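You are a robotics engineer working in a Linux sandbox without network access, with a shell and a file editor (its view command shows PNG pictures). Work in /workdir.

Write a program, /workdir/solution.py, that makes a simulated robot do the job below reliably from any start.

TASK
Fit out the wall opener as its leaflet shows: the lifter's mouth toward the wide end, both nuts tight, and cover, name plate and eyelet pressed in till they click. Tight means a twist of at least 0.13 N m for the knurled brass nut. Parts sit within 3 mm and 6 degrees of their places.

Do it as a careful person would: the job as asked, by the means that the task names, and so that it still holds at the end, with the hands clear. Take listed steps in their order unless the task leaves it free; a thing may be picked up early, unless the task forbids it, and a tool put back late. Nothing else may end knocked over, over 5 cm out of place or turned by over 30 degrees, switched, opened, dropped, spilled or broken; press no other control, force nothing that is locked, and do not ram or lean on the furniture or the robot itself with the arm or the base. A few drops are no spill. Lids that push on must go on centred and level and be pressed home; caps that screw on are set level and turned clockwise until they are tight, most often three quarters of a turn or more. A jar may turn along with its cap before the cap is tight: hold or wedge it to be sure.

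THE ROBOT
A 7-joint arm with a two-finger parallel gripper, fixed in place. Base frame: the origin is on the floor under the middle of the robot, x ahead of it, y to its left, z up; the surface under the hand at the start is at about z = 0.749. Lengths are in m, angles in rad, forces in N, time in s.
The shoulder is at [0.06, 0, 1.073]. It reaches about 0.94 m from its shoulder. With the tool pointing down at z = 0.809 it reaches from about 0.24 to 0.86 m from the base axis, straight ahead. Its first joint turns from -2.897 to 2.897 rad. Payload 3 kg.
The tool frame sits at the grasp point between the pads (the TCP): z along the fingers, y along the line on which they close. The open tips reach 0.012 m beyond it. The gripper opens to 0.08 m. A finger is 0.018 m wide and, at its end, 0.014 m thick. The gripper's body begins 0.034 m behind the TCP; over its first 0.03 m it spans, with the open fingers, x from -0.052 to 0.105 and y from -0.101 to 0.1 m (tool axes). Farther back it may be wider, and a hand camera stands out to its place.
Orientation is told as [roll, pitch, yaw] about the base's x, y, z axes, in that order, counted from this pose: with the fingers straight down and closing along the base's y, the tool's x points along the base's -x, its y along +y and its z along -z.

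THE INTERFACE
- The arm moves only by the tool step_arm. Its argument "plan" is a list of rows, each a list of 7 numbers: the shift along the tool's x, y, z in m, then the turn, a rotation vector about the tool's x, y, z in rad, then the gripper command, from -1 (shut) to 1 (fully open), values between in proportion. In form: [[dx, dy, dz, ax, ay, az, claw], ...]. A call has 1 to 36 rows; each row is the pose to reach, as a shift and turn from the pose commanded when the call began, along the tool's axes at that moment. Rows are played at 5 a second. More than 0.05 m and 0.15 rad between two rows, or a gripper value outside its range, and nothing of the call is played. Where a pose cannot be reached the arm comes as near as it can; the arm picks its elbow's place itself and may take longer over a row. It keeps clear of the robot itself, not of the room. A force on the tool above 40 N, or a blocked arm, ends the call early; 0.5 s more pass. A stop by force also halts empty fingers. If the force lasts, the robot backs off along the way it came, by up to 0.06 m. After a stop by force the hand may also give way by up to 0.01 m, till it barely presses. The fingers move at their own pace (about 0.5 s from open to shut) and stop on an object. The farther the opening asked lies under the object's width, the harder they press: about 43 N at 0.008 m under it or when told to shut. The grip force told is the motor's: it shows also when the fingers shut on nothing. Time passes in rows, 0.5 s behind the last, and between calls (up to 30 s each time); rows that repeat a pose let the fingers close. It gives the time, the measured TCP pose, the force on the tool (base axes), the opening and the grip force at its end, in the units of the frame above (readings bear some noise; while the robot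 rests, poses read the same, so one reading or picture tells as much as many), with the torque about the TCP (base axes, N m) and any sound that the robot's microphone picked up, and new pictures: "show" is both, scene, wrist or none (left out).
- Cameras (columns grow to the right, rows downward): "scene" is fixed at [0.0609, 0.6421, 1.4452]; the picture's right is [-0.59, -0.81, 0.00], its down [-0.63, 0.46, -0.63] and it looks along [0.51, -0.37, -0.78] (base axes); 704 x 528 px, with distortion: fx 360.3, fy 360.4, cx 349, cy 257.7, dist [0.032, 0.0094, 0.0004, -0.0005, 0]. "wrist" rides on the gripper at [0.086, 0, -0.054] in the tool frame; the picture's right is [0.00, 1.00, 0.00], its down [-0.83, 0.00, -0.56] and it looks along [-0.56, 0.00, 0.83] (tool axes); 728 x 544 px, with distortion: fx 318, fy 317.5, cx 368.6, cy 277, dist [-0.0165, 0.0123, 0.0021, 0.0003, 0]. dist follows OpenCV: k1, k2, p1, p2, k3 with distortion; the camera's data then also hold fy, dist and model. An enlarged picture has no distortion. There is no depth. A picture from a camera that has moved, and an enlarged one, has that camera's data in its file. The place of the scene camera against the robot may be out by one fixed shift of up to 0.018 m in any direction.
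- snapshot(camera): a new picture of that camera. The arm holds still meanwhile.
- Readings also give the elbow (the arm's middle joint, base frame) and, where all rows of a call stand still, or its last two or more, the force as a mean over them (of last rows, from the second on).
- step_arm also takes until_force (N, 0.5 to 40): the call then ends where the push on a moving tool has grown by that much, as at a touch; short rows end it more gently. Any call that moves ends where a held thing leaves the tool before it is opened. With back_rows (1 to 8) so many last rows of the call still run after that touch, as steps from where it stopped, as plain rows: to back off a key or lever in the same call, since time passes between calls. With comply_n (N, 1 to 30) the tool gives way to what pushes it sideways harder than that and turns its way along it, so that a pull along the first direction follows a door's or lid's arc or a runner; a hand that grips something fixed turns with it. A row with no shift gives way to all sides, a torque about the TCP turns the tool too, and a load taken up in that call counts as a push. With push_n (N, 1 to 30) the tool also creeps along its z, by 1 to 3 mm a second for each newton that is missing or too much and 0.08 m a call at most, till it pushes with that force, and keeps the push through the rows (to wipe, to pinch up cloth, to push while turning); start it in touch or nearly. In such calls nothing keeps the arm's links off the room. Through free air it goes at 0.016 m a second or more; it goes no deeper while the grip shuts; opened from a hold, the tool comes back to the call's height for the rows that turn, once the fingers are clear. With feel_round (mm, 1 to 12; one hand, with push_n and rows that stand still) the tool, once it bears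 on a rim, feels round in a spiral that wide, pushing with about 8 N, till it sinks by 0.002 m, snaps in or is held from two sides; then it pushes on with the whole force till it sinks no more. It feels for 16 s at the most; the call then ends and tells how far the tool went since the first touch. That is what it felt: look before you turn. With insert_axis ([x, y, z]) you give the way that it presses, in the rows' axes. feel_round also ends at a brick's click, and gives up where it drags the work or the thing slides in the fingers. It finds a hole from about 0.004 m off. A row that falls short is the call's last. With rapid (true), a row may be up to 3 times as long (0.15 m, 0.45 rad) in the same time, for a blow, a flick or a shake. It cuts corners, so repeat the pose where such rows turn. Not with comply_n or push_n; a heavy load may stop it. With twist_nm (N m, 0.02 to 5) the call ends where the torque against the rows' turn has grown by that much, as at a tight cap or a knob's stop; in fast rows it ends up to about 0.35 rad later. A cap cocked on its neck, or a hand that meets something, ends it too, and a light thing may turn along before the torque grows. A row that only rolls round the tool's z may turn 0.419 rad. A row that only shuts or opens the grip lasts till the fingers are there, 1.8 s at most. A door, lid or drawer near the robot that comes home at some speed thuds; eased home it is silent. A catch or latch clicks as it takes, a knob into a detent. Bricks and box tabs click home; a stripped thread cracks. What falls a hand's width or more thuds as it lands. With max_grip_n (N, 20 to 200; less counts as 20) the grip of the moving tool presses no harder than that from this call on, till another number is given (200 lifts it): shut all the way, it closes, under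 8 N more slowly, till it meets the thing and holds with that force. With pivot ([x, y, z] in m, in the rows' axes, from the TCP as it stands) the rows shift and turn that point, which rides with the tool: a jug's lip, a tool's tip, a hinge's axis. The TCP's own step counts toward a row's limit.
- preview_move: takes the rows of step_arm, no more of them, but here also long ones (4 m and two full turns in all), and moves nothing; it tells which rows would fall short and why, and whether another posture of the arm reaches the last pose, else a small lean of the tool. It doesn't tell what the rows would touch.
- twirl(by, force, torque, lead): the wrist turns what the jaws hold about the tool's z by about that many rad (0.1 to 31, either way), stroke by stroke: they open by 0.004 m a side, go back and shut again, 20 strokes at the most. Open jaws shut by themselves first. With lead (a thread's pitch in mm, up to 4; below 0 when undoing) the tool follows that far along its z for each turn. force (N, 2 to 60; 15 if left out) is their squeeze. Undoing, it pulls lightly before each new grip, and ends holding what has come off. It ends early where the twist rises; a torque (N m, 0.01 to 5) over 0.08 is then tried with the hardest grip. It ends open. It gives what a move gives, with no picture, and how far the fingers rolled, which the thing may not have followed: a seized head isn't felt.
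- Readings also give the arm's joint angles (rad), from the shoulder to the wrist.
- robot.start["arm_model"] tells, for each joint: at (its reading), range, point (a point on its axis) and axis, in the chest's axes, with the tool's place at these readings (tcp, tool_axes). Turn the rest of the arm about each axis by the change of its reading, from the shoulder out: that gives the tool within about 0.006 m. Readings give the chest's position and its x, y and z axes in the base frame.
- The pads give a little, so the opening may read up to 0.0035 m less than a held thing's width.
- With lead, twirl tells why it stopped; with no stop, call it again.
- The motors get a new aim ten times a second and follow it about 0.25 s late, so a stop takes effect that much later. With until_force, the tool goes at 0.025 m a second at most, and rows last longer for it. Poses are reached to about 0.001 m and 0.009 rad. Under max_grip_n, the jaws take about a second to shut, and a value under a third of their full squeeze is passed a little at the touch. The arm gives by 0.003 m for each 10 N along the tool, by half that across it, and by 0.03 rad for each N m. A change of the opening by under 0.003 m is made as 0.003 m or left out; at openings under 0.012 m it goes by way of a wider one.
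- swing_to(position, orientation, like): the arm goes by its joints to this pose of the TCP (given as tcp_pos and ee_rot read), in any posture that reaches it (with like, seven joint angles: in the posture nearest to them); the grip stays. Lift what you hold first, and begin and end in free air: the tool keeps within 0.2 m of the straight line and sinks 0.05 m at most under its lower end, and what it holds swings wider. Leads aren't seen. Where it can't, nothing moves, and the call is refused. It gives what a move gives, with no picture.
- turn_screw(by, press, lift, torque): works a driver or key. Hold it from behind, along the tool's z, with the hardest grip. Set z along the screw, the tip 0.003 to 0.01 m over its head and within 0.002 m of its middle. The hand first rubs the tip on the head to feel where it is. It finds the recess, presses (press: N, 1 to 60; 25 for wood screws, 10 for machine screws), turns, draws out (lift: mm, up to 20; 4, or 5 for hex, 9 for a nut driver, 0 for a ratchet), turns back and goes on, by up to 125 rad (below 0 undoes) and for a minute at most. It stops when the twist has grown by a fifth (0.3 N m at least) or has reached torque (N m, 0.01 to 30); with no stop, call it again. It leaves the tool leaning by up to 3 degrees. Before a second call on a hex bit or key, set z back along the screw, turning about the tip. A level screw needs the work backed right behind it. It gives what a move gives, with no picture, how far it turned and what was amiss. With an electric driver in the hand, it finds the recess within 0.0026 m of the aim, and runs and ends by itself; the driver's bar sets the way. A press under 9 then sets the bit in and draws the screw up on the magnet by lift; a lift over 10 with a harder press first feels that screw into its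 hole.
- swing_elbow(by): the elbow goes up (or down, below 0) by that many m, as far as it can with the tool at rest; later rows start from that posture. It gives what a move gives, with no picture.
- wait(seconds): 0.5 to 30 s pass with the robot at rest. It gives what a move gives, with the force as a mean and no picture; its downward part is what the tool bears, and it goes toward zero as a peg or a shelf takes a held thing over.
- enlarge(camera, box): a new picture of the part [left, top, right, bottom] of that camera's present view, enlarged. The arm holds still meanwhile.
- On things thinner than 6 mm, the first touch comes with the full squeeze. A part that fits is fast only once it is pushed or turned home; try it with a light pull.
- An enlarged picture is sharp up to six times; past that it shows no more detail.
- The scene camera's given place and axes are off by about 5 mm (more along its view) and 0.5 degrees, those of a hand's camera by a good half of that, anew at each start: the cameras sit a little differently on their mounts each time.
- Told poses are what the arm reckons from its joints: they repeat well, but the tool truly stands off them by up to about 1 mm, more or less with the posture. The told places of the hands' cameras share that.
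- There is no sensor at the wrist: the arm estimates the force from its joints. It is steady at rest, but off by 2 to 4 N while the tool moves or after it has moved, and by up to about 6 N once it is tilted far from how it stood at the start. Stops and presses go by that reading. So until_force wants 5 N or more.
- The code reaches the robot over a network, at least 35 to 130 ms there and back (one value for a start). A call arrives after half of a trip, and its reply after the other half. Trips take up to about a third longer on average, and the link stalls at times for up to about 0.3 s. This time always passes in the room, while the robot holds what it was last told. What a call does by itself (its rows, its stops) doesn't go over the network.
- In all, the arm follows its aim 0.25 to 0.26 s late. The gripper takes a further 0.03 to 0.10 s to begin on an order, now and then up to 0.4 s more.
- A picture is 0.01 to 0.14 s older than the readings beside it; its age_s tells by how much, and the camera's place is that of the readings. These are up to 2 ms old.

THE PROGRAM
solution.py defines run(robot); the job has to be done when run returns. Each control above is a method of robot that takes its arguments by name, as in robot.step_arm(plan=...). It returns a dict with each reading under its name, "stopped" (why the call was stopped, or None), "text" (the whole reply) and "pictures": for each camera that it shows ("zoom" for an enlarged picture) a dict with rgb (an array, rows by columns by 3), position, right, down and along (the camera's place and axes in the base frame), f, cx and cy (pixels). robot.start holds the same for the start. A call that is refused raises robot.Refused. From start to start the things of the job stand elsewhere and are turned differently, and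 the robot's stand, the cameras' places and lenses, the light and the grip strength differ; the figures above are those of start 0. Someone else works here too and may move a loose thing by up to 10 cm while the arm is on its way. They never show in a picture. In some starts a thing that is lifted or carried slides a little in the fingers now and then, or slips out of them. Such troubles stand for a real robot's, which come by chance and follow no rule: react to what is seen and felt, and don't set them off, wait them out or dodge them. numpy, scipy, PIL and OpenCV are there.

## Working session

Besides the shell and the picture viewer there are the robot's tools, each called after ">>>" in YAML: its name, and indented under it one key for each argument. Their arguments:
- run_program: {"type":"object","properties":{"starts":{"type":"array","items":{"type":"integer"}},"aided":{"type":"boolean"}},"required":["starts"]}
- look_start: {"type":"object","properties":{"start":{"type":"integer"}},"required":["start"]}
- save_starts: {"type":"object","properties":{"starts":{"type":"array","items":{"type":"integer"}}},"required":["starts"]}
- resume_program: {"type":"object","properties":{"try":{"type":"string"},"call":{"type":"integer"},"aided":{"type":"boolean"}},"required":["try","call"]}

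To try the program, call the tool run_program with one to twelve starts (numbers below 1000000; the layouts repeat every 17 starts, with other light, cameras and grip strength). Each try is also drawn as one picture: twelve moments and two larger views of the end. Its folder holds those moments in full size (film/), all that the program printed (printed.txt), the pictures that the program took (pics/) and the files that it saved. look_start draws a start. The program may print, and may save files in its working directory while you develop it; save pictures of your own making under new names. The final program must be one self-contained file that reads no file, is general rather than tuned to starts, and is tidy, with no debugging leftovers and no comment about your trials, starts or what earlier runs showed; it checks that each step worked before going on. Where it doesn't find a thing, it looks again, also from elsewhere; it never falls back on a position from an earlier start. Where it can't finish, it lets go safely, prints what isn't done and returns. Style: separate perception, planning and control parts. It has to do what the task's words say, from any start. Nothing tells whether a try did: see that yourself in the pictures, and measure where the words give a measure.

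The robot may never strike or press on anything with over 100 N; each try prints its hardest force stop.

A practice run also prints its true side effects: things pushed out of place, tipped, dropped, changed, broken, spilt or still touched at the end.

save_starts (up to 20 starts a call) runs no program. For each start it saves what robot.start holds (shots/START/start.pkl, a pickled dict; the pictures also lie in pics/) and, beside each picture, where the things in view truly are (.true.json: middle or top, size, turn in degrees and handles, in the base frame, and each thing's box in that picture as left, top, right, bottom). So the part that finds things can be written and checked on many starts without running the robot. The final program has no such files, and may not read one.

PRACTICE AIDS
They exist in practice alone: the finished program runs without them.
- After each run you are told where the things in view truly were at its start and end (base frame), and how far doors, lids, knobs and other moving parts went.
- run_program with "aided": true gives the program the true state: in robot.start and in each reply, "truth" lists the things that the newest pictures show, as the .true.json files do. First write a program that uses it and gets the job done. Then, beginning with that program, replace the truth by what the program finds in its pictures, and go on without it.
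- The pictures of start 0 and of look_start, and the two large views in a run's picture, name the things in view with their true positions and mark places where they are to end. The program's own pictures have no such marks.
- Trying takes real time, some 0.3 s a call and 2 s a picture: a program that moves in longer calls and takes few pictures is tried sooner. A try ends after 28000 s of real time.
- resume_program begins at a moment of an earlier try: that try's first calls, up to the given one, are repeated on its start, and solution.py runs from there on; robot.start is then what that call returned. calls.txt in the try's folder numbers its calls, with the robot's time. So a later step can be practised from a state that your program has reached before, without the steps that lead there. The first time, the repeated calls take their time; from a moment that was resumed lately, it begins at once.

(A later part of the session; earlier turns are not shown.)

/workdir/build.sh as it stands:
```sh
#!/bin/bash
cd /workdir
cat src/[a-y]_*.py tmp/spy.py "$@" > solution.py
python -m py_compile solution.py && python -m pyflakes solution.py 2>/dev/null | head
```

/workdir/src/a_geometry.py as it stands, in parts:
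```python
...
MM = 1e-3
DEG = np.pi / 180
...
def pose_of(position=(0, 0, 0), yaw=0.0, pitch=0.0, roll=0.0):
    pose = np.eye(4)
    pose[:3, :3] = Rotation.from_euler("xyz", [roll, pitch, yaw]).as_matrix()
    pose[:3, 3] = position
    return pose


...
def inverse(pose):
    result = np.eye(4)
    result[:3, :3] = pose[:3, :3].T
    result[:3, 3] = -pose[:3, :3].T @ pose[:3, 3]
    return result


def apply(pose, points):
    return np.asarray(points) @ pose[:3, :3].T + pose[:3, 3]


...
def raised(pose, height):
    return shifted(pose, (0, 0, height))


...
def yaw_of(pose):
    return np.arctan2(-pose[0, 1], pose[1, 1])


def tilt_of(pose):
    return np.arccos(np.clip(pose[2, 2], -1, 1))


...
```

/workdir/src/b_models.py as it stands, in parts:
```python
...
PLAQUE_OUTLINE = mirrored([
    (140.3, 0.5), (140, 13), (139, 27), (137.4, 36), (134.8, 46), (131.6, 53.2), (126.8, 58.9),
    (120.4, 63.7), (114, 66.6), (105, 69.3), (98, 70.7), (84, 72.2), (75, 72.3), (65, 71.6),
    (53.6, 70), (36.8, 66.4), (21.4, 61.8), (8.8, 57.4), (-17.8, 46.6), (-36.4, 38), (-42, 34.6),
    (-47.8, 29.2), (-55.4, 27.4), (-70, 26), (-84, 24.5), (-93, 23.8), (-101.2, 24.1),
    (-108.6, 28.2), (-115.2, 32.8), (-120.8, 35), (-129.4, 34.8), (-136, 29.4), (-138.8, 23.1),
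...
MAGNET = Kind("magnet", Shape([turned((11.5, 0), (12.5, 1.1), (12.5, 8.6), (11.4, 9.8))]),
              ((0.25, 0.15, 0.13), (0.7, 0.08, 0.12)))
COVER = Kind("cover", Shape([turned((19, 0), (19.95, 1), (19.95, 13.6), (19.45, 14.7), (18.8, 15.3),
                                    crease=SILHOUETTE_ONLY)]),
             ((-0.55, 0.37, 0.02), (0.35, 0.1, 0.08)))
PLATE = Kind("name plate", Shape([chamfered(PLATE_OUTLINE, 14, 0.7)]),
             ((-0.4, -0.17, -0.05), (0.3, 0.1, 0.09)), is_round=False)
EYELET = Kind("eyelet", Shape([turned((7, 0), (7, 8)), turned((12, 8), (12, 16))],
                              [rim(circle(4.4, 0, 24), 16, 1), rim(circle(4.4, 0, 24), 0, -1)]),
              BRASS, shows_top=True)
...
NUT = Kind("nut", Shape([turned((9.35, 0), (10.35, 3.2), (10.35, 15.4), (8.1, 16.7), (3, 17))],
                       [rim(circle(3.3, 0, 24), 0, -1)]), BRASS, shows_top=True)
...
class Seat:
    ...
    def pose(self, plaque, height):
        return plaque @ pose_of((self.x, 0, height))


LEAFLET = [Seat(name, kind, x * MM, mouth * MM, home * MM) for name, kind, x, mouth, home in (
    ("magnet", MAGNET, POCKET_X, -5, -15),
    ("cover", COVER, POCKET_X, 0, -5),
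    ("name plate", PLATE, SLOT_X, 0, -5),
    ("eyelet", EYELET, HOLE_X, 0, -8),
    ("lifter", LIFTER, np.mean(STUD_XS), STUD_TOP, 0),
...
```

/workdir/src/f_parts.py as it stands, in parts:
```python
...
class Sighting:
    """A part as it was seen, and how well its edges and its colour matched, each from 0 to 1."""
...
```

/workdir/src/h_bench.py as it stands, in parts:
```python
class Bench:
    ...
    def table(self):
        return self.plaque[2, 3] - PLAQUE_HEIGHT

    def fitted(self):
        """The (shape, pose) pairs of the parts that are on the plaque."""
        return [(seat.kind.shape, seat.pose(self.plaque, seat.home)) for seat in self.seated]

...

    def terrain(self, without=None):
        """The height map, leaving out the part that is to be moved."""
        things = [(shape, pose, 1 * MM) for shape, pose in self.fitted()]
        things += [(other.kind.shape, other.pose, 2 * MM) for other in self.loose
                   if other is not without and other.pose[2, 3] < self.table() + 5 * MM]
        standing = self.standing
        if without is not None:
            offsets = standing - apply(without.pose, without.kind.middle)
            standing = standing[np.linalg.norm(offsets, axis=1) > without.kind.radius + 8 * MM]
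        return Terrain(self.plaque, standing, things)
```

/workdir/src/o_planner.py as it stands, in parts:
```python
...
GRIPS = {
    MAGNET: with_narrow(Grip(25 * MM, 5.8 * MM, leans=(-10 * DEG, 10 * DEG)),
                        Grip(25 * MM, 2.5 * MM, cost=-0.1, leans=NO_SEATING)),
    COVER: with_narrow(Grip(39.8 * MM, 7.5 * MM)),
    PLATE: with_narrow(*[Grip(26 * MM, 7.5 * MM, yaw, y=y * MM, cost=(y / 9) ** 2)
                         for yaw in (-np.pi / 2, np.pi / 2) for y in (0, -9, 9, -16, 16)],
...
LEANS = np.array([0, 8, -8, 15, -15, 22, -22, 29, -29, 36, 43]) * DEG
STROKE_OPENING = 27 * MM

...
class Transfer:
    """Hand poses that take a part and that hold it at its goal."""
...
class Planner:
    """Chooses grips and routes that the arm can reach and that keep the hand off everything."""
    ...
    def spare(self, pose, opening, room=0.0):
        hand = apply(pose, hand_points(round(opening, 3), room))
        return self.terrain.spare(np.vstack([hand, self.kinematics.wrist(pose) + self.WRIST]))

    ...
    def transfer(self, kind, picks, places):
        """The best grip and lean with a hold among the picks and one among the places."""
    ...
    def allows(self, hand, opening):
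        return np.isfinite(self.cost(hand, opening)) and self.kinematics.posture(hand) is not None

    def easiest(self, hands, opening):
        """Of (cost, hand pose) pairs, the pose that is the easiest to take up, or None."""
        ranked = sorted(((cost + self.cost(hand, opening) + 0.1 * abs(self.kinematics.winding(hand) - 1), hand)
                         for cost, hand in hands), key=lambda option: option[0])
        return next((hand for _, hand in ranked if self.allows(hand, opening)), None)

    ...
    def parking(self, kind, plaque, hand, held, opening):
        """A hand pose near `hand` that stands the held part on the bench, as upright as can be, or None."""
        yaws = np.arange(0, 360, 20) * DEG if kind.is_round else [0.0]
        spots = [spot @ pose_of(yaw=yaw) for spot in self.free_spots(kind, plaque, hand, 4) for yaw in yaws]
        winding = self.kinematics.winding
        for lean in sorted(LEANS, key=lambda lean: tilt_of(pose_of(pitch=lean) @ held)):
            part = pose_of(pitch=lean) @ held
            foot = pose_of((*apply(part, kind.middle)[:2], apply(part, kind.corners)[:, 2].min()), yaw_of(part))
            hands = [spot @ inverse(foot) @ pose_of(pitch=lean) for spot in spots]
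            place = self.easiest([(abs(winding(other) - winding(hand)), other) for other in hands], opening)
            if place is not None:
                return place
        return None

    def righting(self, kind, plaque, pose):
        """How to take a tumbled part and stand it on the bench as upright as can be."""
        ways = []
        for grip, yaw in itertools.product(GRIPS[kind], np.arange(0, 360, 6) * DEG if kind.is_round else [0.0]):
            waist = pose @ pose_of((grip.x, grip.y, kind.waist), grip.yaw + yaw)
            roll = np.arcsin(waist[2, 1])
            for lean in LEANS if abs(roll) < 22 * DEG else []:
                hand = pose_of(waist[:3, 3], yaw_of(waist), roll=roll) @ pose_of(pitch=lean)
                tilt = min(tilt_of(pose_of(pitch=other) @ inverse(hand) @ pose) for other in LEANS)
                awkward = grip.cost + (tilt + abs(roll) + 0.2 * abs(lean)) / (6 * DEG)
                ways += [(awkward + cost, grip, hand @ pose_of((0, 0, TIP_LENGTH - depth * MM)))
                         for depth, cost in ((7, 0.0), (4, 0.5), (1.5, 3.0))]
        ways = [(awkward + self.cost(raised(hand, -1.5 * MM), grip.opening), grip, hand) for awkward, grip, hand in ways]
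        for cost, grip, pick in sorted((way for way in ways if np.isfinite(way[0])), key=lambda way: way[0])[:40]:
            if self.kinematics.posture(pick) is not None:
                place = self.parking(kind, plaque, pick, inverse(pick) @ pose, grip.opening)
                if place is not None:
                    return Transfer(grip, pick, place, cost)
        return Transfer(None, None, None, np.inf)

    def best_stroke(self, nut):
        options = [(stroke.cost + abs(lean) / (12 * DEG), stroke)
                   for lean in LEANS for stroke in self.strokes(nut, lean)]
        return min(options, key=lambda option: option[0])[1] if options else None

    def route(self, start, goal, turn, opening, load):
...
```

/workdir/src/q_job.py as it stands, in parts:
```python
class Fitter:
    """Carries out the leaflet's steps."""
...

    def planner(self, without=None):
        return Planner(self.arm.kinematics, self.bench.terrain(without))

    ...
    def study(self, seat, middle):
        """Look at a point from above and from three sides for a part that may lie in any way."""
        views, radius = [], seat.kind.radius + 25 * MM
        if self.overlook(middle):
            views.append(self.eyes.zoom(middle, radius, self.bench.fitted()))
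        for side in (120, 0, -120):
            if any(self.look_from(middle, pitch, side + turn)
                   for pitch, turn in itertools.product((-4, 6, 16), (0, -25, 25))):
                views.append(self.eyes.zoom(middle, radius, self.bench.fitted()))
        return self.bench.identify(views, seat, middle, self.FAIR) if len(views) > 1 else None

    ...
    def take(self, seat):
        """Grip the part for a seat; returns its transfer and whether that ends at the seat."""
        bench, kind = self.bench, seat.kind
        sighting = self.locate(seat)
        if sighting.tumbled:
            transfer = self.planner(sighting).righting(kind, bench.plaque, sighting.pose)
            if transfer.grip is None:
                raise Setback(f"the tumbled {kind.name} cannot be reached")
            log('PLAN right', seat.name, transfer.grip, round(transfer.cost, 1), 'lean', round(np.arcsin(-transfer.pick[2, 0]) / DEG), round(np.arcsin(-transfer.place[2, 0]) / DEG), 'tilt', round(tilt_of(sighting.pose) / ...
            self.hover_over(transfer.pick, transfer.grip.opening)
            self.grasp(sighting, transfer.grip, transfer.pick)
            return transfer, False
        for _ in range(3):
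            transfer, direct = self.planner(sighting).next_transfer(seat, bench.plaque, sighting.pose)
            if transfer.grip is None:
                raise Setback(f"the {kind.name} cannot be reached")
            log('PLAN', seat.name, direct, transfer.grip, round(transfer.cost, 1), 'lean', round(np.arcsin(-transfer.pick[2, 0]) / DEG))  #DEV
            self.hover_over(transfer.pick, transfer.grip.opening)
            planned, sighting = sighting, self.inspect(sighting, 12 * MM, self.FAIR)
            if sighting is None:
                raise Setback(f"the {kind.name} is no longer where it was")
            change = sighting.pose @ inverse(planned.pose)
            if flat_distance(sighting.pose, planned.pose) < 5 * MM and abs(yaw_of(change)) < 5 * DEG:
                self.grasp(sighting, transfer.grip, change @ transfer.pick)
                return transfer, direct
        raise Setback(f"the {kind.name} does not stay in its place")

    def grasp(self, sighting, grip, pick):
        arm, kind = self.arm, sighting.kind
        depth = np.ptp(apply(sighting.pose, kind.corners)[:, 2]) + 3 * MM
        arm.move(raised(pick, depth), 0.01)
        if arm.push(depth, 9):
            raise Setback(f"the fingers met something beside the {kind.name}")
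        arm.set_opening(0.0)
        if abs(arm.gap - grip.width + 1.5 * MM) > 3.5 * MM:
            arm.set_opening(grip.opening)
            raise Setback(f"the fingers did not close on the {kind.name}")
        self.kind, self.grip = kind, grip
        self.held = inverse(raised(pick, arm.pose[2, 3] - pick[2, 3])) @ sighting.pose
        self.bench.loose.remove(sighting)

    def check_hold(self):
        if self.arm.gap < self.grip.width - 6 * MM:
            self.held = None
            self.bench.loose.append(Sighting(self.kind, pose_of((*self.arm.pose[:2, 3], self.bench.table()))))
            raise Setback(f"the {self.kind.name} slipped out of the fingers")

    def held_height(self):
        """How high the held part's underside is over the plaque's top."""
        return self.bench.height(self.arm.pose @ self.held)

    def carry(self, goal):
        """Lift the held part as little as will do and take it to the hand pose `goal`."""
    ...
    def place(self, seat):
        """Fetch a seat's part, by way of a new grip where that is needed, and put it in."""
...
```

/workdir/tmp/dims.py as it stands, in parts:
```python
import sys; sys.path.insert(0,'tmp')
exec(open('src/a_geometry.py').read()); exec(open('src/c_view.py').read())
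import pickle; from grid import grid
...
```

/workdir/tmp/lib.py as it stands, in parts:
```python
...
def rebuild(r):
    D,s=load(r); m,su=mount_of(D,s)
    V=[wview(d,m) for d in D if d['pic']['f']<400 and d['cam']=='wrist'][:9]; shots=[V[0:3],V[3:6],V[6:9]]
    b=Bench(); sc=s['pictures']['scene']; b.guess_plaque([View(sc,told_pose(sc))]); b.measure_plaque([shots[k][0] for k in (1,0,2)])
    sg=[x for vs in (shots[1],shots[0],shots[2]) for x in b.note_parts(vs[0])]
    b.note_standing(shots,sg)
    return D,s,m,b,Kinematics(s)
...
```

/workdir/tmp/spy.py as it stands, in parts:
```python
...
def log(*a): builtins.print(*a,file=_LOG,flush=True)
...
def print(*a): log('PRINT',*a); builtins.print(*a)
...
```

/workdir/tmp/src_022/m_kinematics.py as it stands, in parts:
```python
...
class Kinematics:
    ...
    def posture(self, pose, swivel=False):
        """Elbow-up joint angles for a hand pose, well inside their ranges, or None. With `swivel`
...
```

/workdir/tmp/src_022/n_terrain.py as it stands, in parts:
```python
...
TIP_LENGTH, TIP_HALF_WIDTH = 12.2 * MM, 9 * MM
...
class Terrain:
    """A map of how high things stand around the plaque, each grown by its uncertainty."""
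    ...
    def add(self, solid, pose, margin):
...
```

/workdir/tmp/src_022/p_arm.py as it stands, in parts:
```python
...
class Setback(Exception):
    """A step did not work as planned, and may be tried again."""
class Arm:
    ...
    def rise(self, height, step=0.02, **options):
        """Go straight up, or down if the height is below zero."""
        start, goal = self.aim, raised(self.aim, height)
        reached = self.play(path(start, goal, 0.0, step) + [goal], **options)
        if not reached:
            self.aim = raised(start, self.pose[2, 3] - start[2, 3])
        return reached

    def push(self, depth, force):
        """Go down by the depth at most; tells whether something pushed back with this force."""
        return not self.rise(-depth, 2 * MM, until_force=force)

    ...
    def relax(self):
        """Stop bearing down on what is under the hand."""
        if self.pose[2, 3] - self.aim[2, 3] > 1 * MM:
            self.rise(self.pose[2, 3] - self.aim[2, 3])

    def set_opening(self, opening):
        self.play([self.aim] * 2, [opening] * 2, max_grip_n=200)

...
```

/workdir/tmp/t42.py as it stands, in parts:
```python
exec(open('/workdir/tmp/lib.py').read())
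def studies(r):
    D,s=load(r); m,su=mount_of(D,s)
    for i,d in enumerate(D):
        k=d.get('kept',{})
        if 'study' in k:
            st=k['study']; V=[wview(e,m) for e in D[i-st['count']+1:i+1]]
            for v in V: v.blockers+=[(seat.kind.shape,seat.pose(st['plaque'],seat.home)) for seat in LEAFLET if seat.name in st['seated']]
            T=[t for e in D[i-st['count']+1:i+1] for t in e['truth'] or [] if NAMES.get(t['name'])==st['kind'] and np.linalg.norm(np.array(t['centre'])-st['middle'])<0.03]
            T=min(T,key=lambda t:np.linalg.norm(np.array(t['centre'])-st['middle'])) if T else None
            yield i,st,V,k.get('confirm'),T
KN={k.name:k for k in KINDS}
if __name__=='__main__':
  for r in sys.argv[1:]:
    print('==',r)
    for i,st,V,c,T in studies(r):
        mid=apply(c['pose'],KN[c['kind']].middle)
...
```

View /workdir/tmp/o.png

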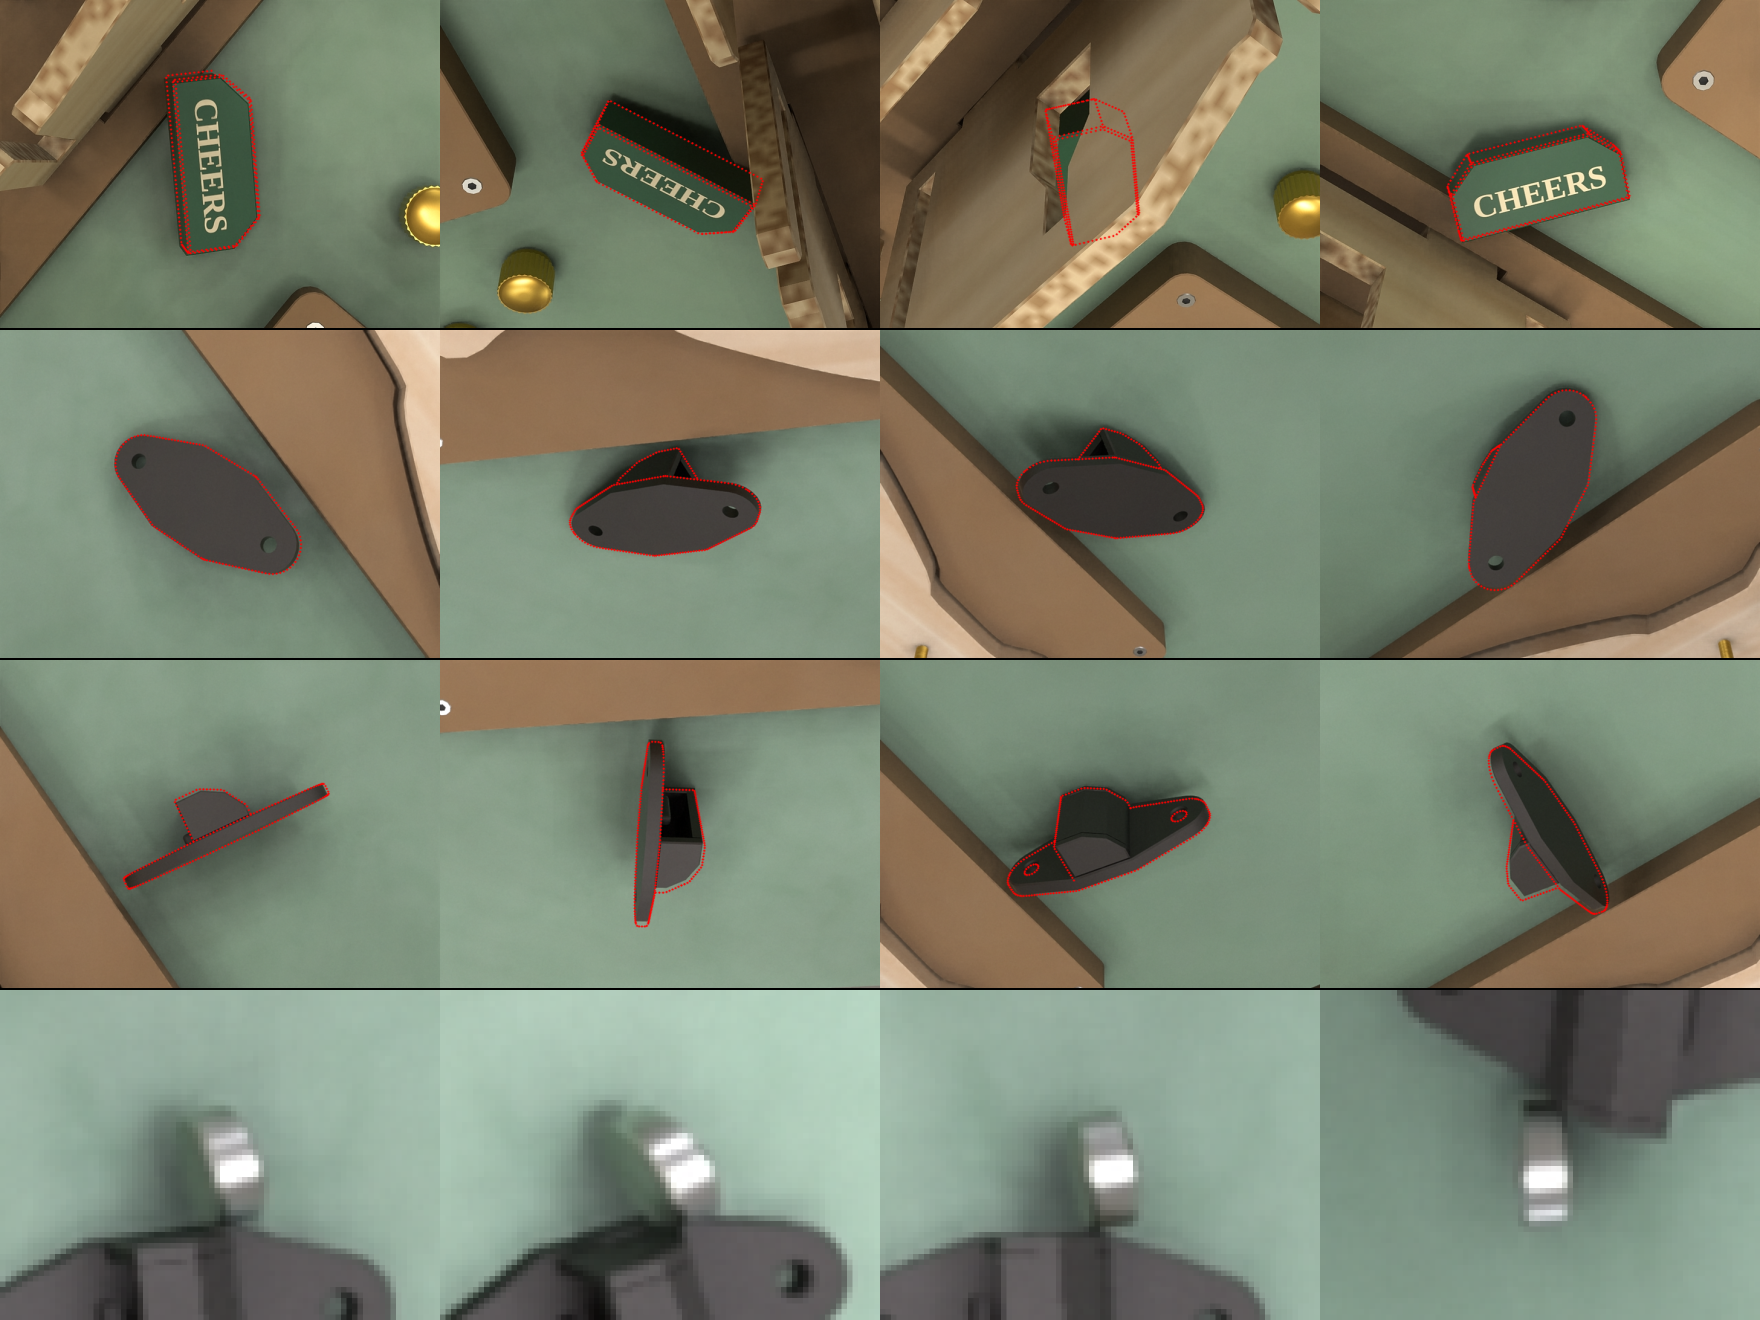

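```bash
cd /workdir; python - <<'E'
def sub(f,a,b,n=1):
    s=open(f).read(); assert s.count(a)>=1,(f,a); open(f,'w').write(s.replace(a,b) if n==0 else s.replace(a,b,n))
A='src/a_geometry.py'; B='src/b_models.py'; F='src/f_parts.py'; H='src/h_bench.py'; O='src/o_planner.py'; Q='src/q_job.py'
sub(O,"STROKE_OPENING = 27","RIGHTING_LEANS = np.r_[LEANS, np.array([-33, 50]) * DEG]\nSTROKE_OPENING = 27")
sub(O,"for lean in sorted(LEANS, key=lambda lean: tilt_of","for lean in sorted(RIGHTING_LEANS, key=lambda lean: tilt_of")
s=open(O).read()
i=s.index('    def righting('); j=s.index('    def best_stroke(')
s=s[:i]+'''    def righting(self, kind, plaque, pose):
        """How to take a tumbled part and stand it on the bench as upright as can be."""
        ways = []
        for grip, yaw in itertools.product(GRIPS[kind], np.arange(0, 360, 8) * DEG if kind.is_round else [0.0]):
            waist = pose @ pose_of((grip.x, grip.y, kind.waist), grip.yaw + yaw)
            roll = np.arcsin(waist[2, 1])
            for lean in RIGHTING_LEANS if abs(roll) < 22 * DEG else []:
                hand = pose_of(waist[:3, 3], yaw_of(waist), roll=roll) @ pose_of(pitch=lean)
                tilt = min(tilt_of(pose_of(pitch=other) @ inverse(hand) @ pose) for other in RIGHTING_LEANS)
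                awkward = grip.cost + (max(tilt, 15 * DEG) + abs(roll) + 0.2 * abs(lean)) / (6 * DEG)
                for (depth, shallow), aside in itertools.product(((7, 0.0), (4, 0.5), (2, 2.0)), (0, -6, 6)):
                    ways.append((awkward + shallow + abs(aside) / 6, grip,
                                 hand @ pose_of((aside * MM, 0, TIP_LENGTH - depth * MM))))
        best = Transfer(None, None, None, np.inf)
        for awkward, grip, pick in sorted(ways, key=lambda way: way[0]):
            if awkward >= best.cost:
                break
            cost = awkward + self.cost(raised(pick, -0.5 * MM), grip.opening)
            if cost < best.cost and self.kinematics.posture(pick) is not None:
                best = Transfer(grip, pick, None, cost)
        if best.grip is not None:
            best.place = self.parking(kind, plaque, best.pick, inverse(best.pick) @ pose, best.grip.opening)
        return best

'''+s[j:]
open(O,'w').write(s)
s=open(H).read()
i=s.index('    def terrain(')
s=s[:i]+'''    def terrain(self, target=None):
        """The height map. Of the part that is to be taken, it holds no more than the bare shape of a tumbled one."""
        things = [(shape, pose, 1 * MM) for shape, pose in self.fitted()]
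        things += [(other.kind.shape, other.pose, 2 * MM) for other in self.loose
                   if other is not target and (other.tumbled or other.pose[2, 3] < self.table() + 5 * MM)]
        standing = self.standing
        if target is not None:
            offsets = standing - apply(target.pose, target.kind.middle)
            standing = standing[np.linalg.norm(offsets, axis=1) > target.kind.radius + 8 * MM]
            things += [(target.kind.shape, target.pose, 0.0)] * target.tumbled
        return Terrain(self.plaque, standing, things)
'''
open(H,'w').write(s)
sub(Q,'''    def planner(self, without=None):
        return Planner(self.arm.kinematics, self.bench.terrain(without))''','''    def planner(self, target=None):
        return Planner(self.arm.kinematics, self.bench.terrain(target))''')
sub(Q,'''            if transfer.grip is None:
                raise Setback(f"the tumbled''','''            if transfer.place is None:
                raise Setback(f"the tumbled''')
sub(Q,"if len(views) > 1 else None","if len(views) > 2 else None")
sub(Q,"        if abs(arm.gap - grip.width + 1.5 * MM) > 3.5 * MM:","        if abs(arm.gap - grip.width + 1.5 * MM) > (7 if sighting.tumbled else 3.5) * MM:")
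sub(Q,"        self.kind, self.grip = kind, grip\n","        self.kind, self.grip = kind, replace(grip, width=min(grip.width, arm.gap + 2 * MM))\n")
E
cat > tmp/t45.py <<'E'
exec(open('/workdir/tmp/t42.py').read().split("if __name__")[0])
import time
for r,ns in (('023_start1',[81,91,211,243]),('023_start5',[51,73]),('023_start12',[59,118,141])):
    D,s,m,b,kin=rebuild(r)
    for i,st,V,c,T in studies(r):
        if i in ns:
            k=KN[c['kind']]; sg=Sighting(k,c['pose'],tumbled=True); b.seated=[x for x in LEAFLET if x.name in st['seated']]
            b.loose=[o for o in b.loose if o.kind is not k and o.kind not in [x.kind for x in b.seated]]
            t=time.time(); tr=Planner(kin,b.terrain(sg)).righting(k,b.plaque,sg.pose)
            print(r,i,k.name,round(tilt_of(sg.pose)/DEG),round(time.time()-t,1),tr.place is not None and (round(tr.cost,1),tr.grip.width,tr.grip.play,round(np.arcsin(-tr.pick[2,0])/DEG),round(np.arcsin(-tr.place[2,0])/DEG),round(tilt_of(tr.place@inverse(tr.pick)@sg.pose)/DEG),(apply(inverse(tr.pick)@sg.pose,(0,0,k.waist))*1e3).round(1)))
E
python tmp/t45.py
```

```text
023_start1 81 eyelet 180 1.5 (np.float64(19.3), 0.024, 0.011, -29, 36, 115, array([-6. , -0. , -8.2]))
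023_start1 91 eyelet 180 1.7 (np.float64(20.2), 0.024, 0.011, -22, 36, 122, array([-6. ,  0. , -8.2]))
023_start1 211 lifter 160 1.1 (np.float64(26.1), 0.04, 0.005, -8, 50, 102, array([-10.4,  -0. ,  -5.8]))
023_start1 243 lifter 95 0.7 (np.float64(8.6), 0.03, 0.011, -29, 50, 16, array([ 6. ,  1.7, -5.2]))
023_start5 51 cover 93 1.0 (np.float64(7.3), 0.039799999999999995, 0.011, -8, 50, 35, array([ 0. , -0. , -8.2]))
023_start5 73 name plate 17 1.6 False
023_start12 59 eyelet 59 0.7 (np.float64(5.0), 0.024, 0.011, 8, 50, 17, array([-0. ,  0. , -8.2]))
023_start12 118 nut 90 0.8 (np.float64(6.2), 0.0206, 0.011, 36, -29, 25, array([ 6. , -0. , -8.2]))
023_start12 141 nut 90 0.8 (np.float64(5.4), 0.0206, 0.011, -15, 50, 25, array([ 0. ,  0. , -5.2]))
```

```bash
cd /workdir; python - <<'E'
def sub(f,a,b,n=1):
    s=open(f).read(); assert s.count(a)>=1,(f,a); open(f,'w').write(s.replace(a,b) if n==0 else s.replace(a,b,n))
O='src/o_planner.py'
sub(O,"(max(tilt, 15 * DEG) + abs(roll) + 0.2 * abs(lean)) / (6 * DEG)","(4 * max(tilt, 18 * DEG) + abs(roll) + 0.2 * abs(lean)) / (6 * DEG)")
s=open(O).read()
i=s.index('        for lean in sorted(RIGHTING_LEANS'); j=s.index('            place = self.easiest([(abs(winding')
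s=s[:i]+'''        ways = itertools.product(RIGHTING_LEANS, np.array([0, 2.5, 5]) * MM)
        for lean, fall in sorted(ways, key=lambda way: max(tilt_of(pose_of(pitch=way[0]) @ held) - 20 * DEG, 0)
                                 + 0.1 * tilt_of(pose_of(pitch=way[0]) @ held) + way[1] * DEG / MM):
            part = pose_of(pitch=lean) @ held
            lowest = apply(part, kind.corners)[:, 2].min() - fall
            foot = pose_of((*apply(part, kind.middle)[:2], lowest), yaw_of(part))
            hands = [spot @ inverse(foot) @ pose_of(pitch=lean) for spot in spots]
'''+s[j:]
open(O,'w').write(s)
E
python tmp/t45.py
cat > tmp/vandal.py <<'E'

_line_up=Fitter.line_up; _dropped=set()
def _drop_first(self,seat):
    if seat.name in _dropped or seat.kind in (MAGNET,COVER,PLATE) and not SOFT: return _line_up(self,seat)
    _dropped.add(seat.name)
    rng=np.random.default_rng(int(abs(SPY.start['tcp_pos'][0])*1e4)+len(_dropped)); P=self.planner()
    edge=PLAQUE_OUTLINE[PLAQUE_OUTLINE[:,1]<0]*MM
    for _ in range(300):
        x=min(0.11,seat.x+rng.uniform(-0.03,0.03)); y=rng.choice([-0.091,np.interp(x,edge[:,0],edge[:,1])])+rng.uniform(-.005,.005)
        part=pose_of(apply(self.bench.plaque,(x,y,self.held_height())),yaw_of(self.arm.pose@self.held)+rng.uniform(-.3,.3))
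        goal=part@inverse(self.held)
        if seat.kind in (EYELET,NUT): goal=raised(goal@pose_of(pitch=rng.choice([0,30,40])*DEG),0.012)
        if P.allows(goal,self.grip.opening) and P.spare(goal,self.grip.opening)>0.006 and P.terrain.spare(apply(goal@self.held,self.kind.corners))>0.004: break
    self.carry(goal); log('PRINT drop',seat.name,round(x,3),round(y,3))
    self.arm.set_opening(min(0.08,self.grip.opening+0.01)); self.arm.rise(0.03); self.arm.set_opening(0.0); self.check_hold()
SOFT=True
Fitter.line_up=_drop_first
E
./build.sh tmp/vandal.py
```

```text
023_start1 81 eyelet 180 1.6 (np.float64(68.3), 0.024, 0.011, -33, 50, 97, array([-6. , -0. , -8.2]))
023_start1 91 eyelet 180 1.8 (np.float64(70.8), 0.024, 0.011, -29, 50, 101, array([-6. ,  0. , -8.2]))
023_start1 211 lifter 160 1.2 (np.float64(76.9), 0.04, 0.005, -8, 50, 102, array([-10.4,  -0. ,  -5.8]))
023_start1 243 lifter 95 0.8 (np.float64(18.0), 0.03, 0.011, -29, 50, 16, array([ 6. ,  1.7, -5.2]))
023_start5 51 cover 93 1.2 (np.float64(18.0), 0.039799999999999995, 0.011, -22, 43, 28, array([-6. , -0. , -8.2]))
023_start5 73 name plate 17 1.6 False
023_start12 59 eyelet 59 0.7 (np.float64(14.2), 0.024, 0.011, 8, 50, 17, array([-0. ,  0. , -8.2]))
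023_start12 118 nut 90 0.8 (np.float64(16.4), 0.0206, 0.011, -22, 50, 18, array([ -6. ,   0. , -10.2]))
023_start12 141 nut 90 0.7 (np.float64(14.9), 0.0206, 0.011, -22, 50, 18, array([ 0. , -0. , -8.2]))
```

```bash
cd /workdir; python - <<'E'
def sub(f,a,b,n=1):
    s=open(f).read(); assert s.count(a)>=1,(f,a); open(f,'w').write(s.replace(a,b) if n==0 else s.replace(a,b,n))
Q='src/q_job.py'
sub(Q,'''        if arm.push(depth, 9):
            raise Setback(f"the fingers met something beside the {kind.name}")
''','''        if arm.push(depth, 9) and arm.pose[2, 3] > pick[2, 3] + 2.5 * MM:
            raise Setback(f"the fingers met something beside the {kind.name}")
        arm.relax()
''')
E
./build.sh tmp/vandal.py
```

```text
(no output)
```

>>> run_program:
  starts: [18,21,22,26,27,30]
  aided: true

```text
start 18: the program ran to its end; ended at 580 s after 324 calls; force stops 0; side effects: none; picture: runs/024_start18/film.png
truly, at the start (base frame, m): pot magnet middle [0.563, 0.623, 0.745], turned -34.0 degrees; hooded iron lifter middle [0.363, 0.464, 0.752], turned 94.0 degrees; walnut magnet cover middle [0.303, 0.205, 0.748], turned -74.0 degrees; green name plate middle [0.313, 0.357, 0.747], turned -136.0 degrees; brass hanging eyelet middle [0.375, 0.341, 0.748], turned -110.0 degrees; knurled brass nut middle [0.288, 0.267, 0.748], turned 139.0 degrees; knurled brass nut middle [0.383, 0.215, 0.748], turned 27.0 degrees; caddy end panel middle [0.385, 0.155, 0.808], turned 0.0 degrees; caddy end panel middle [0.543, 0.11, 0.808], turned 0.0 degrees; caddy cross divider middle [0.565, 0.155, 0.779], turned 0.0 degrees; caddy cross divider middle [0.363, 0.11, 0.779], turned 0.0 degrees; pine slat middle [0.45, 0.066, 0.758],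 turned -90.0 degrees; pine slat middle [0.45, 0.028, 0.758], turned -90.0 degrees; pine slat middle [0.45, -0.009, 0.758], turned -90.0 degrees; opener plaque middle [0.53, 0.41, 0.766], turned -90.0 degrees; walnut slat middle [0.45, -0.047, 0.758], turned -90.0 degrees
truly, at the end (base frame, m): pot magnet middle [0.53, 0.359, 0.759], turned 179.0 degrees; hooded iron lifter middle [0.363, 0.464, 0.752], turned 94.0 degrees; walnut magnet cover middle [0.403, 0.347, 0.754], turned -26.0 degrees; green name plate middle [0.313, 0.357, 0.747], turned -136.0 degrees; brass hanging eyelet middle [0.374, 0.341, 0.748], turned -110.0 degrees; knurled brass nut middle [0.288, 0.267, 0.748], turned 139.0 degrees; knurled brass nut middle [0.383, 0.215, 0.748], turned 27.0 degrees; opener plaque middle [0.53, 0.41, 0.766], turned -90.0 degrees; caddy end panel middle [0.385, 0.155, 0.808], turned 0.0 degrees; caddy cross divider middle [0.565, 0.155, 0.779], turned 0.0 degrees; caddy end panel middle [0.543, 0.11, 0.808], turned 0.0 degrees; leaflet middle [0.801, 0.411, 0.873], turned -91.0 degrees; caddy cross divider middle [0.363, 0.11, 0.779], turned 0.0 degrees; pine slat middle [0.45, 0.066, 0.758], turned -90.0 degrees
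truly, parts that move: brown carton right top flap turns from 90 (shut) to 0 (open) degrees: -0 at the start, -0 to -0 on the way, -0 at the end; brown carton right wall turns from 90 (shut) to 0 (open) degrees: 2 at the start, 2 to 2 on the way, 2 at the end; brown carton right bottom flap turns from 90 (shut) to 0 (open) degrees: -0 at the start, -0 to -0 on the way, -0 at the end
Setback: the magnet is no longer where it was.
Setback: the magnet slipped out of the fingers.
Setback: the cover slipped out of the fingers.
Setback: the tumbled cover cannot be reached.
Setback: the tumbled cover cannot be reached.
Setback: the tumbled cover cannot be reached.
Setback: the tumbled cover cannot be reached.
Setback: the tumbled cover cannot be reached.
Setback: the tumbled cover cannot be reached.
Setback: the tumbled cover cannot be reached.
Setback: the tumbled cover cannot be reached.
Not done: cover, name plate, eyelet, lifter, first nut, second nut.

start 21: the program ran to its end; ended at 2219 s after 1089 calls; force stops 0; side effects: none; picture: runs/024_start21/film.png
truly, at the start (base frame, m): pot magnet middle [0.553, 0.342, 0.745], turned 153.0 degrees; hooded iron lifter middle [0.366, 0.555, 0.752], turned -90.0 degrees; walnut magnet cover middle [0.546, 0.42, 0.748], turned -163.0 degrees; green name plate middle [0.44, 0.4, 0.747], turned -135.0 degrees; brass hanging eyelet middle [0.441, 0.67, 0.748], turned -147.0 degrees; knurled brass nut middle [0.46, 0.483, 0.748], turned 150.0 degrees; knurled brass nut middle [0.629, 0.349, 0.748], turned 80.0 degrees; blue fixings pack middle [0.251, 0.647, 0.755], turned -50.0 degrees; round balm tin middle [0.191, 0.707, 0.754], turned -45.0 degrees
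truly, at the end (base frame, m): hooded iron lifter middle [0.591, 0.584, 0.781], turned -45.0 degrees; walnut magnet cover middle [0.653, 0.522, 0.772], turned 168.0 degrees; green name plate middle [0.693, 0.482, 0.771], turned -45.0 degrees; brass hanging eyelet middle [0.533, 0.641, 0.769], turned -100.0 degrees; knurled brass nut middle [0.616, 0.558, 0.783], turned -124.0 degrees; knurled brass nut middle [0.549, 0.596, 0.781], turned -67.0 degrees; opener plaque middle [0.616, 0.558, 0.766], turned -45.0 degrees; caddy end panel middle [0.693, 0.276, 0.808], turned 45.0 degrees; caddy cross divider middle [0.82, 0.403, 0.779], turned 45.0 degrees; leaflet middle [0.805, 0.749, 0.873], turned -45.0 degrees; caddy end panel middle [0.837, 0.356, 0.808], turned 45.0 degrees; caddy cross divider middle [0.709, 0.228, 0.779], turned 45.0 degrees
truly, parts that move: brown carton right top flap turns from 90 (shut) to 0 (open) degrees: -0 at the start, -0 to -0 on the way, -0 at the end; brown carton right wall turns from 90 (shut) to 0 (open) degrees: 2 at the start, 2 to 2 on the way, 2 at the end; brown carton right bottom flap turns from 90 (shut) to 0 (open) degrees: -0 at the start, -0 to -0 on the way, -0 at the end; brown carton back bottom flap turns from 90 (shut) to 0 (open) degrees: 0 at the start, 0 to 0 on the way, 0 at the end; brown carton back wall turns from 90 (shut) to 0 (open) degrees: 178 at the start, 178 to 178 on the way, 178 at the end
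Setback: the magnet slipped out of the fingers.
Setback: the cover slipped out of the fingers.
Setback: the name plate slipped out of the fingers.
Setback: the eyelet slipped out of the fingers.
Setback: the eyelet slipped out of the fingers.
Setback: the eyelet slipped out of the fingers.
Setback: the lifter slipped out of the fingers.
Setback: the lifter slipped out of the fingers.
Setback: the nut cannot be reached.
Setback: the nut cannot be reached.
Setback: the nut slipped out of the fingers.
Setback: the nut slipped out of the fingers.
Setback: the nut slipped out of the fingers.
Setback: no nut is in sight.
Setback: no nut is in sight.
Setback: no nut is in sight.
Setback: no nut is in sight.
Setback: no nut is in sight.
Setback: no nut is in sight.
Setback: no nut is in sight.
Setback: no nut is in sight.
Not done: second nut.

start 22: the program ran to its end; ended at 2917 s after 1331 calls; force stops 2, the hardest at 40 N; side effects: none; picture: runs/024_start22/film.png
truly, at the start (base frame, m): pot magnet middle [0.306, 0.406, 0.745], turned -86.0 degrees; hooded iron lifter middle [0.304, 0.52, 0.752], turned -65.0 degrees; walnut magnet cover middle [0.31, 0.348, 0.748], turned 126.0 degrees; green name plate middle [0.352, 0.626, 0.747], turned -55.0 degrees; brass hanging eyelet middle [0.388, 0.465, 0.748], turned 23.0 degrees; knurled brass nut middle [0.367, 0.412, 0.748], turned 69.0 degrees; knurled brass nut middle [0.395, 0.369, 0.748], turned -157.0 degrees; caddy end panel middle [0.385, 0.255, 0.808], turned 0.0 degrees; caddy cross divider middle [0.363, 0.21, 0.779], turned 0.0 degrees
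truly, at the end (base frame, m): pot magnet middle [0.395, 0.511, 0.745], turned -107.0 degrees; hooded iron lifter middle [0.304, 0.52, 0.752], turned -65.0 degrees; walnut magnet cover middle [0.31, 0.348, 0.748], turned 126.0 degrees; green name plate middle [0.352, 0.626, 0.747], turned -55.0 degrees; brass hanging eyelet middle [0.31, 0.456, 0.748], turned 29.0 degrees; knurled brass nut middle [0.371, 0.415, 0.748], turned 69.0 degrees; knurled brass nut middle [0.395, 0.369, 0.748], turned -157.0 degrees; opener plaque middle [0.53, 0.51, 0.766], turned -90.0 degrees; caddy end panel middle [0.385, 0.255, 0.808], turned 0.0 degrees; caddy cross divider middle [0.565, 0.255, 0.779], turned 0.0 degrees; leaflet middle [0.789, 0.514, 0.873], turned -89.0 degrees; caddy end panel middle [0.543, 0.21, 0.808], turned 0.0 degrees; caddy cross divider middle [0.363, 0.21, 0.779], turned 0.0 degrees; pine slat middle [0.45, 0.165, 0.758], turned -90.0 degrees
truly, parts that move: brown carton right bottom flap turns from 90 (shut) to 0 (open) degrees: -0 at the start, -0 to -0 on the way, -0 at the end; brown carton right wall turns from 90 (shut) to 0 (open) degrees: 2 at the start, 2 to 2 on the way, 2 at the end
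Setback: the magnet slipped out of the fingers.
Setback: no magnet is in sight.
Setback: no grip was found that can seat the magnet.
Setback: the magnet slipped out of the fingers.
Setback: no magnet is in sight.
Setback: no magnet is in sight.
Setback: no magnet is in sight.
Setback: no grip was found that can seat the magnet.
Setback: no magnet is in sight.
Not done: magnet, cover, name plate, eyelet, lifter, first nut, second nut.

start 26: the program ran to its end; ended at 1713 s after 760 calls; force stops 0; side effects: none; picture: runs/024_start26/film.png
truly, at the start (base frame, m): pot magnet middle [0.351, 0.639, 0.745], turned -161.0 degrees; hooded iron lifter middle [0.346, 0.514, 0.752], turned -36.0 degrees; walnut magnet cover middle [0.381, 0.31, 0.748], turned -95.0 degrees; green name plate middle [0.314, 0.349, 0.747], turned -47.0 degrees; brass hanging eyelet middle [0.277, 0.599, 0.748], turned -155.0 degrees; knurled brass nut middle [0.377, 0.398, 0.748], turned 104.0 degrees; knurled brass nut middle [0.324, 0.257, 0.748], turned -147.0 degrees; caddy end panel middle [0.385, 0.205, 0.808], turned 0.0 degrees; blue fixings pack middle [0.335, 0.78, 0.755], turned -95.0 degrees; opener plaque middle [0.53, 0.46, 0.766], turned -90.0 degrees; caddy cross divider middle [0.363, 0.16, 0.779], turned 0.0 degrees
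truly, at the end (base frame, m): hooded iron lifter middle [0.53, 0.497, 0.781], turned -91.0 degrees; walnut magnet cover middle [0.529, 0.408, 0.772], turned -59.0 degrees; green name plate middle [0.529, 0.353, 0.771], turned -90.0 degrees; brass hanging eyelet middle [0.53, 0.578, 0.769], turned -42.0 degrees; knurled brass nut middle [0.53, 0.533, 0.783], turned 131.0 degrees; knurled brass nut middle [0.53, 0.461, 0.783], turned 170.0 degrees; opener plaque middle [0.53, 0.461, 0.766], turned -90.0 degrees; caddy end panel middle [0.385, 0.205, 0.808], turned 0.0 degrees; caddy cross divider middle [0.565, 0.205, 0.779], turned 0.0 degrees; leaflet middle [0.783, 0.465, 0.873], turned -87.0 degrees; caddy end panel middle [0.543, 0.16, 0.808], turned 0.0 degrees; caddy cross divider middle [0.363, 0.16, 0.779], turned 0.0 degrees; pine slat middle [0.45, 0.115, 0.758], turned -90.0 degrees
truly, parts that move: brown carton right bottom flap turns from 90 (shut) to 0 (open) degrees: -0 at the start, -0 to -0 on the way, -0 at the end; brown carton right wall turns from 90 (shut) to 0 (open) degrees: 2 at the start, 2 to 2 on the way, 2 at the end; brown carton back bottom flap turns from 90 (shut) to 0 (open) degrees: 0 at the start, 0 to 0 on the way, 0 at the end
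Setback: the magnet slipped out of the fingers.
Setback: the cover slipped out of the fingers.
Setback: the name plate slipped out of the fingers.
Setback: the eyelet slipped out of the fingers.
Setback: the lifter slipped out of the fingers.
Setback: the nut slipped out of the fingers.
Setback: the nut slipped out of the fingers.
The wall opener is fitted out.

start 27: the program ran to its end; ended at 2145 s after 973 calls; force stops 0; side effects: none; picture: runs/024_start27/film.png
truly, at the start (base frame, m): pot magnet middle [0.348, 0.312, 0.745], turned 39.0 degrees; hooded iron lifter middle [0.439, 0.695, 0.752], turned -135.0 degrees; walnut magnet cover middle [0.415, 0.384, 0.748], turned 62.0 degrees; green name plate middle [0.392, 0.581, 0.747], turned -111.0 degrees; brass hanging eyelet middle [0.386, 0.478, 0.748], turned 18.0 degrees; knurled brass nut middle [0.448, 0.517, 0.748], turned 109.0 degrees; knurled brass nut middle [0.454, 0.313, 0.748], turned 131.0 degrees; caddy end panel middle [0.435, 0.255, 0.808], turned 0.0 degrees
truly, at the end (base frame, m): hooded iron lifter middle [0.579, 0.546, 0.781], turned -91.0 degrees; walnut magnet cover middle [0.579, 0.457, 0.772], turned 119.0 degrees; green name plate middle [0.579, 0.402, 0.771], turned -90.0 degrees; brass hanging eyelet middle [0.579, 0.627, 0.769], turned 150.0 degrees; knurled brass nut middle [0.579, 0.582, 0.783], turned -50.0 degrees; knurled brass nut middle [0.579, 0.51, 0.783], turned 28.0 degrees; opener plaque middle [0.579, 0.51, 0.766], turned -90.0 degrees; caddy end panel middle [0.435, 0.255, 0.808], turned 0.0 degrees; caddy cross divider middle [0.615, 0.255, 0.779], turned 0.0 degrees; caddy end panel middle [0.593, 0.21, 0.808], turned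 0.0 degrees; leaflet middle [0.851, 0.511, 0.873], turned -88.0 degrees; caddy cross divider middle [0.413, 0.21, 0.779], turned 0.0 degrees; pine slat middle [0.5, 0.166, 0.758], turned -90.0 degrees
truly, parts that move: brown carton right bottom flap turns from 90 (shut) to 0 (open) degrees: -0 at the start, -0 to -0 on the way, -0 at the end; brown carton right wall turns from 90 (shut) to 0 (open) degrees: 2 at the start, 2 to 2 on the way, 2 at the end; brown carton right top flap turns from 90 (shut) to 0 (open) degrees: -0 at the start, -0 to -0 on the way, -0 at the end
Setback: the magnet slipped out of the fingers.
Setback: the cover slipped out of the fingers.
Setback: the cover is not all the way home.
Setback: the cover is not all the way home.
Setback: the name plate slipped out of the fingers.
Setback: the eyelet slipped out of the fingers.
Setback: the lifter slipped out of the fingers.
Setback: the lifter slipped out of the fingers.
Setback: the nut slipped out of the fingers.
Setback: the nut slipped out of the fingers.
Setback: the second nut did not come tight.
The wall opener is fitted out.

start 30: the program ran to its end; ended at 2084 s after 991 calls; force stops 3, the hardest at 50 N; side effects: none; picture: runs/024_start30/film.png
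truly, at the start (base frame, m): pot magnet middle [0.412, 0.443, 0.745], turned 53.0 degrees; hooded iron lifter middle [0.513, 0.713, 0.752], turned -2.0 degrees; walnut magnet cover middle [0.365, 0.359, 0.748], turned -34.0 degrees; green name plate middle [0.389, 0.517, 0.747], turned 32.0 degrees; brass hanging eyelet middle [0.457, 0.586, 0.748], turned 90.0 degrees; knurled brass nut middle [0.374, 0.581, 0.748], turned 118.0 degrees; knurled brass nut middle [0.328, 0.519, 0.748], turned -2.0 degrees; caddy end panel middle [0.435, 0.255, 0.808], turned 0.0 degrees; caddy cross divider middle [0.413, 0.21, 0.779], turned 0.0 degrees
truly, at the end (base frame, m): hooded iron lifter middle [0.376, 0.59, 0.778], turned -25.0 degrees; walnut magnet cover middle [0.457, 0.554, 0.777], turned 18.0 degrees; green name plate middle [0.508, 0.531, 0.781], turned -24.0 degrees; brass hanging eyelet middle [0.304, 0.623, 0.76], turned 97.0 degrees; knurled brass nut middle [0.409, 0.575, 0.784], turned -179.0 degrees; knurled brass nut middle [0.343, 0.604, 0.784], turned 41.0 degrees; opener plaque middle [0.41, 0.575, 0.767], turned -24.0 degrees; caddy end panel middle [0.435, 0.255, 0.808], turned 0.0 degrees; caddy cross divider middle [0.615, 0.255, 0.779], turned 0.0 degrees; caddy end panel middle [0.593, 0.21, 0.808], turned 0.0 degrees; leaflet middle [0.851, 0.509, 0.873], turned -90.0 degrees; caddy cross divider middle [0.413, 0.21, 0.779], turned 0.0 degrees; pine slat middle [0.5, 0.166, 0.758], turned -90.0 degrees
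truly, parts that move: brown carton right wall turns from 90 (shut) to 0 (open) degrees: 2 at the start, 2 to 2 on the way, 2 at the end; brown carton right top flap turns from 90 (shut) to 0 (open) degrees: -0 at the start, -0 to -0 on the way, -0 at the end; brown carton right bottom flap turns from 90 (shut) to 0 (open) degrees: -0 at the start, -0 to -0 on the way, -0 at the end
Setback: the magnet slipped out of the fingers.
Setback: the cover slipped out of the fingers.
Setback: the name plate slipped out of the fingers.
Setback: the eyelet slipped out of the fingers.
Setback: the arm was stopped while it carried the lifter.
Setback: the lifter slipped out of the fingers.
Setback: the nut slipped out of the fingers.
Setback: the nut slipped out of the fingers.
Setback: the nut and its seat cannot be made out.
Setback: the plaque is not in sight.
Setback: the fingers met something beside the nut.
Setback: the arm was stopped while it carried the nut.
Setback: the plaque is not in sight.
Setback: no nut is in sight.
Setback: no nut is in sight.
Setback: the plaque is not in sight.
Not done: second nut.
```

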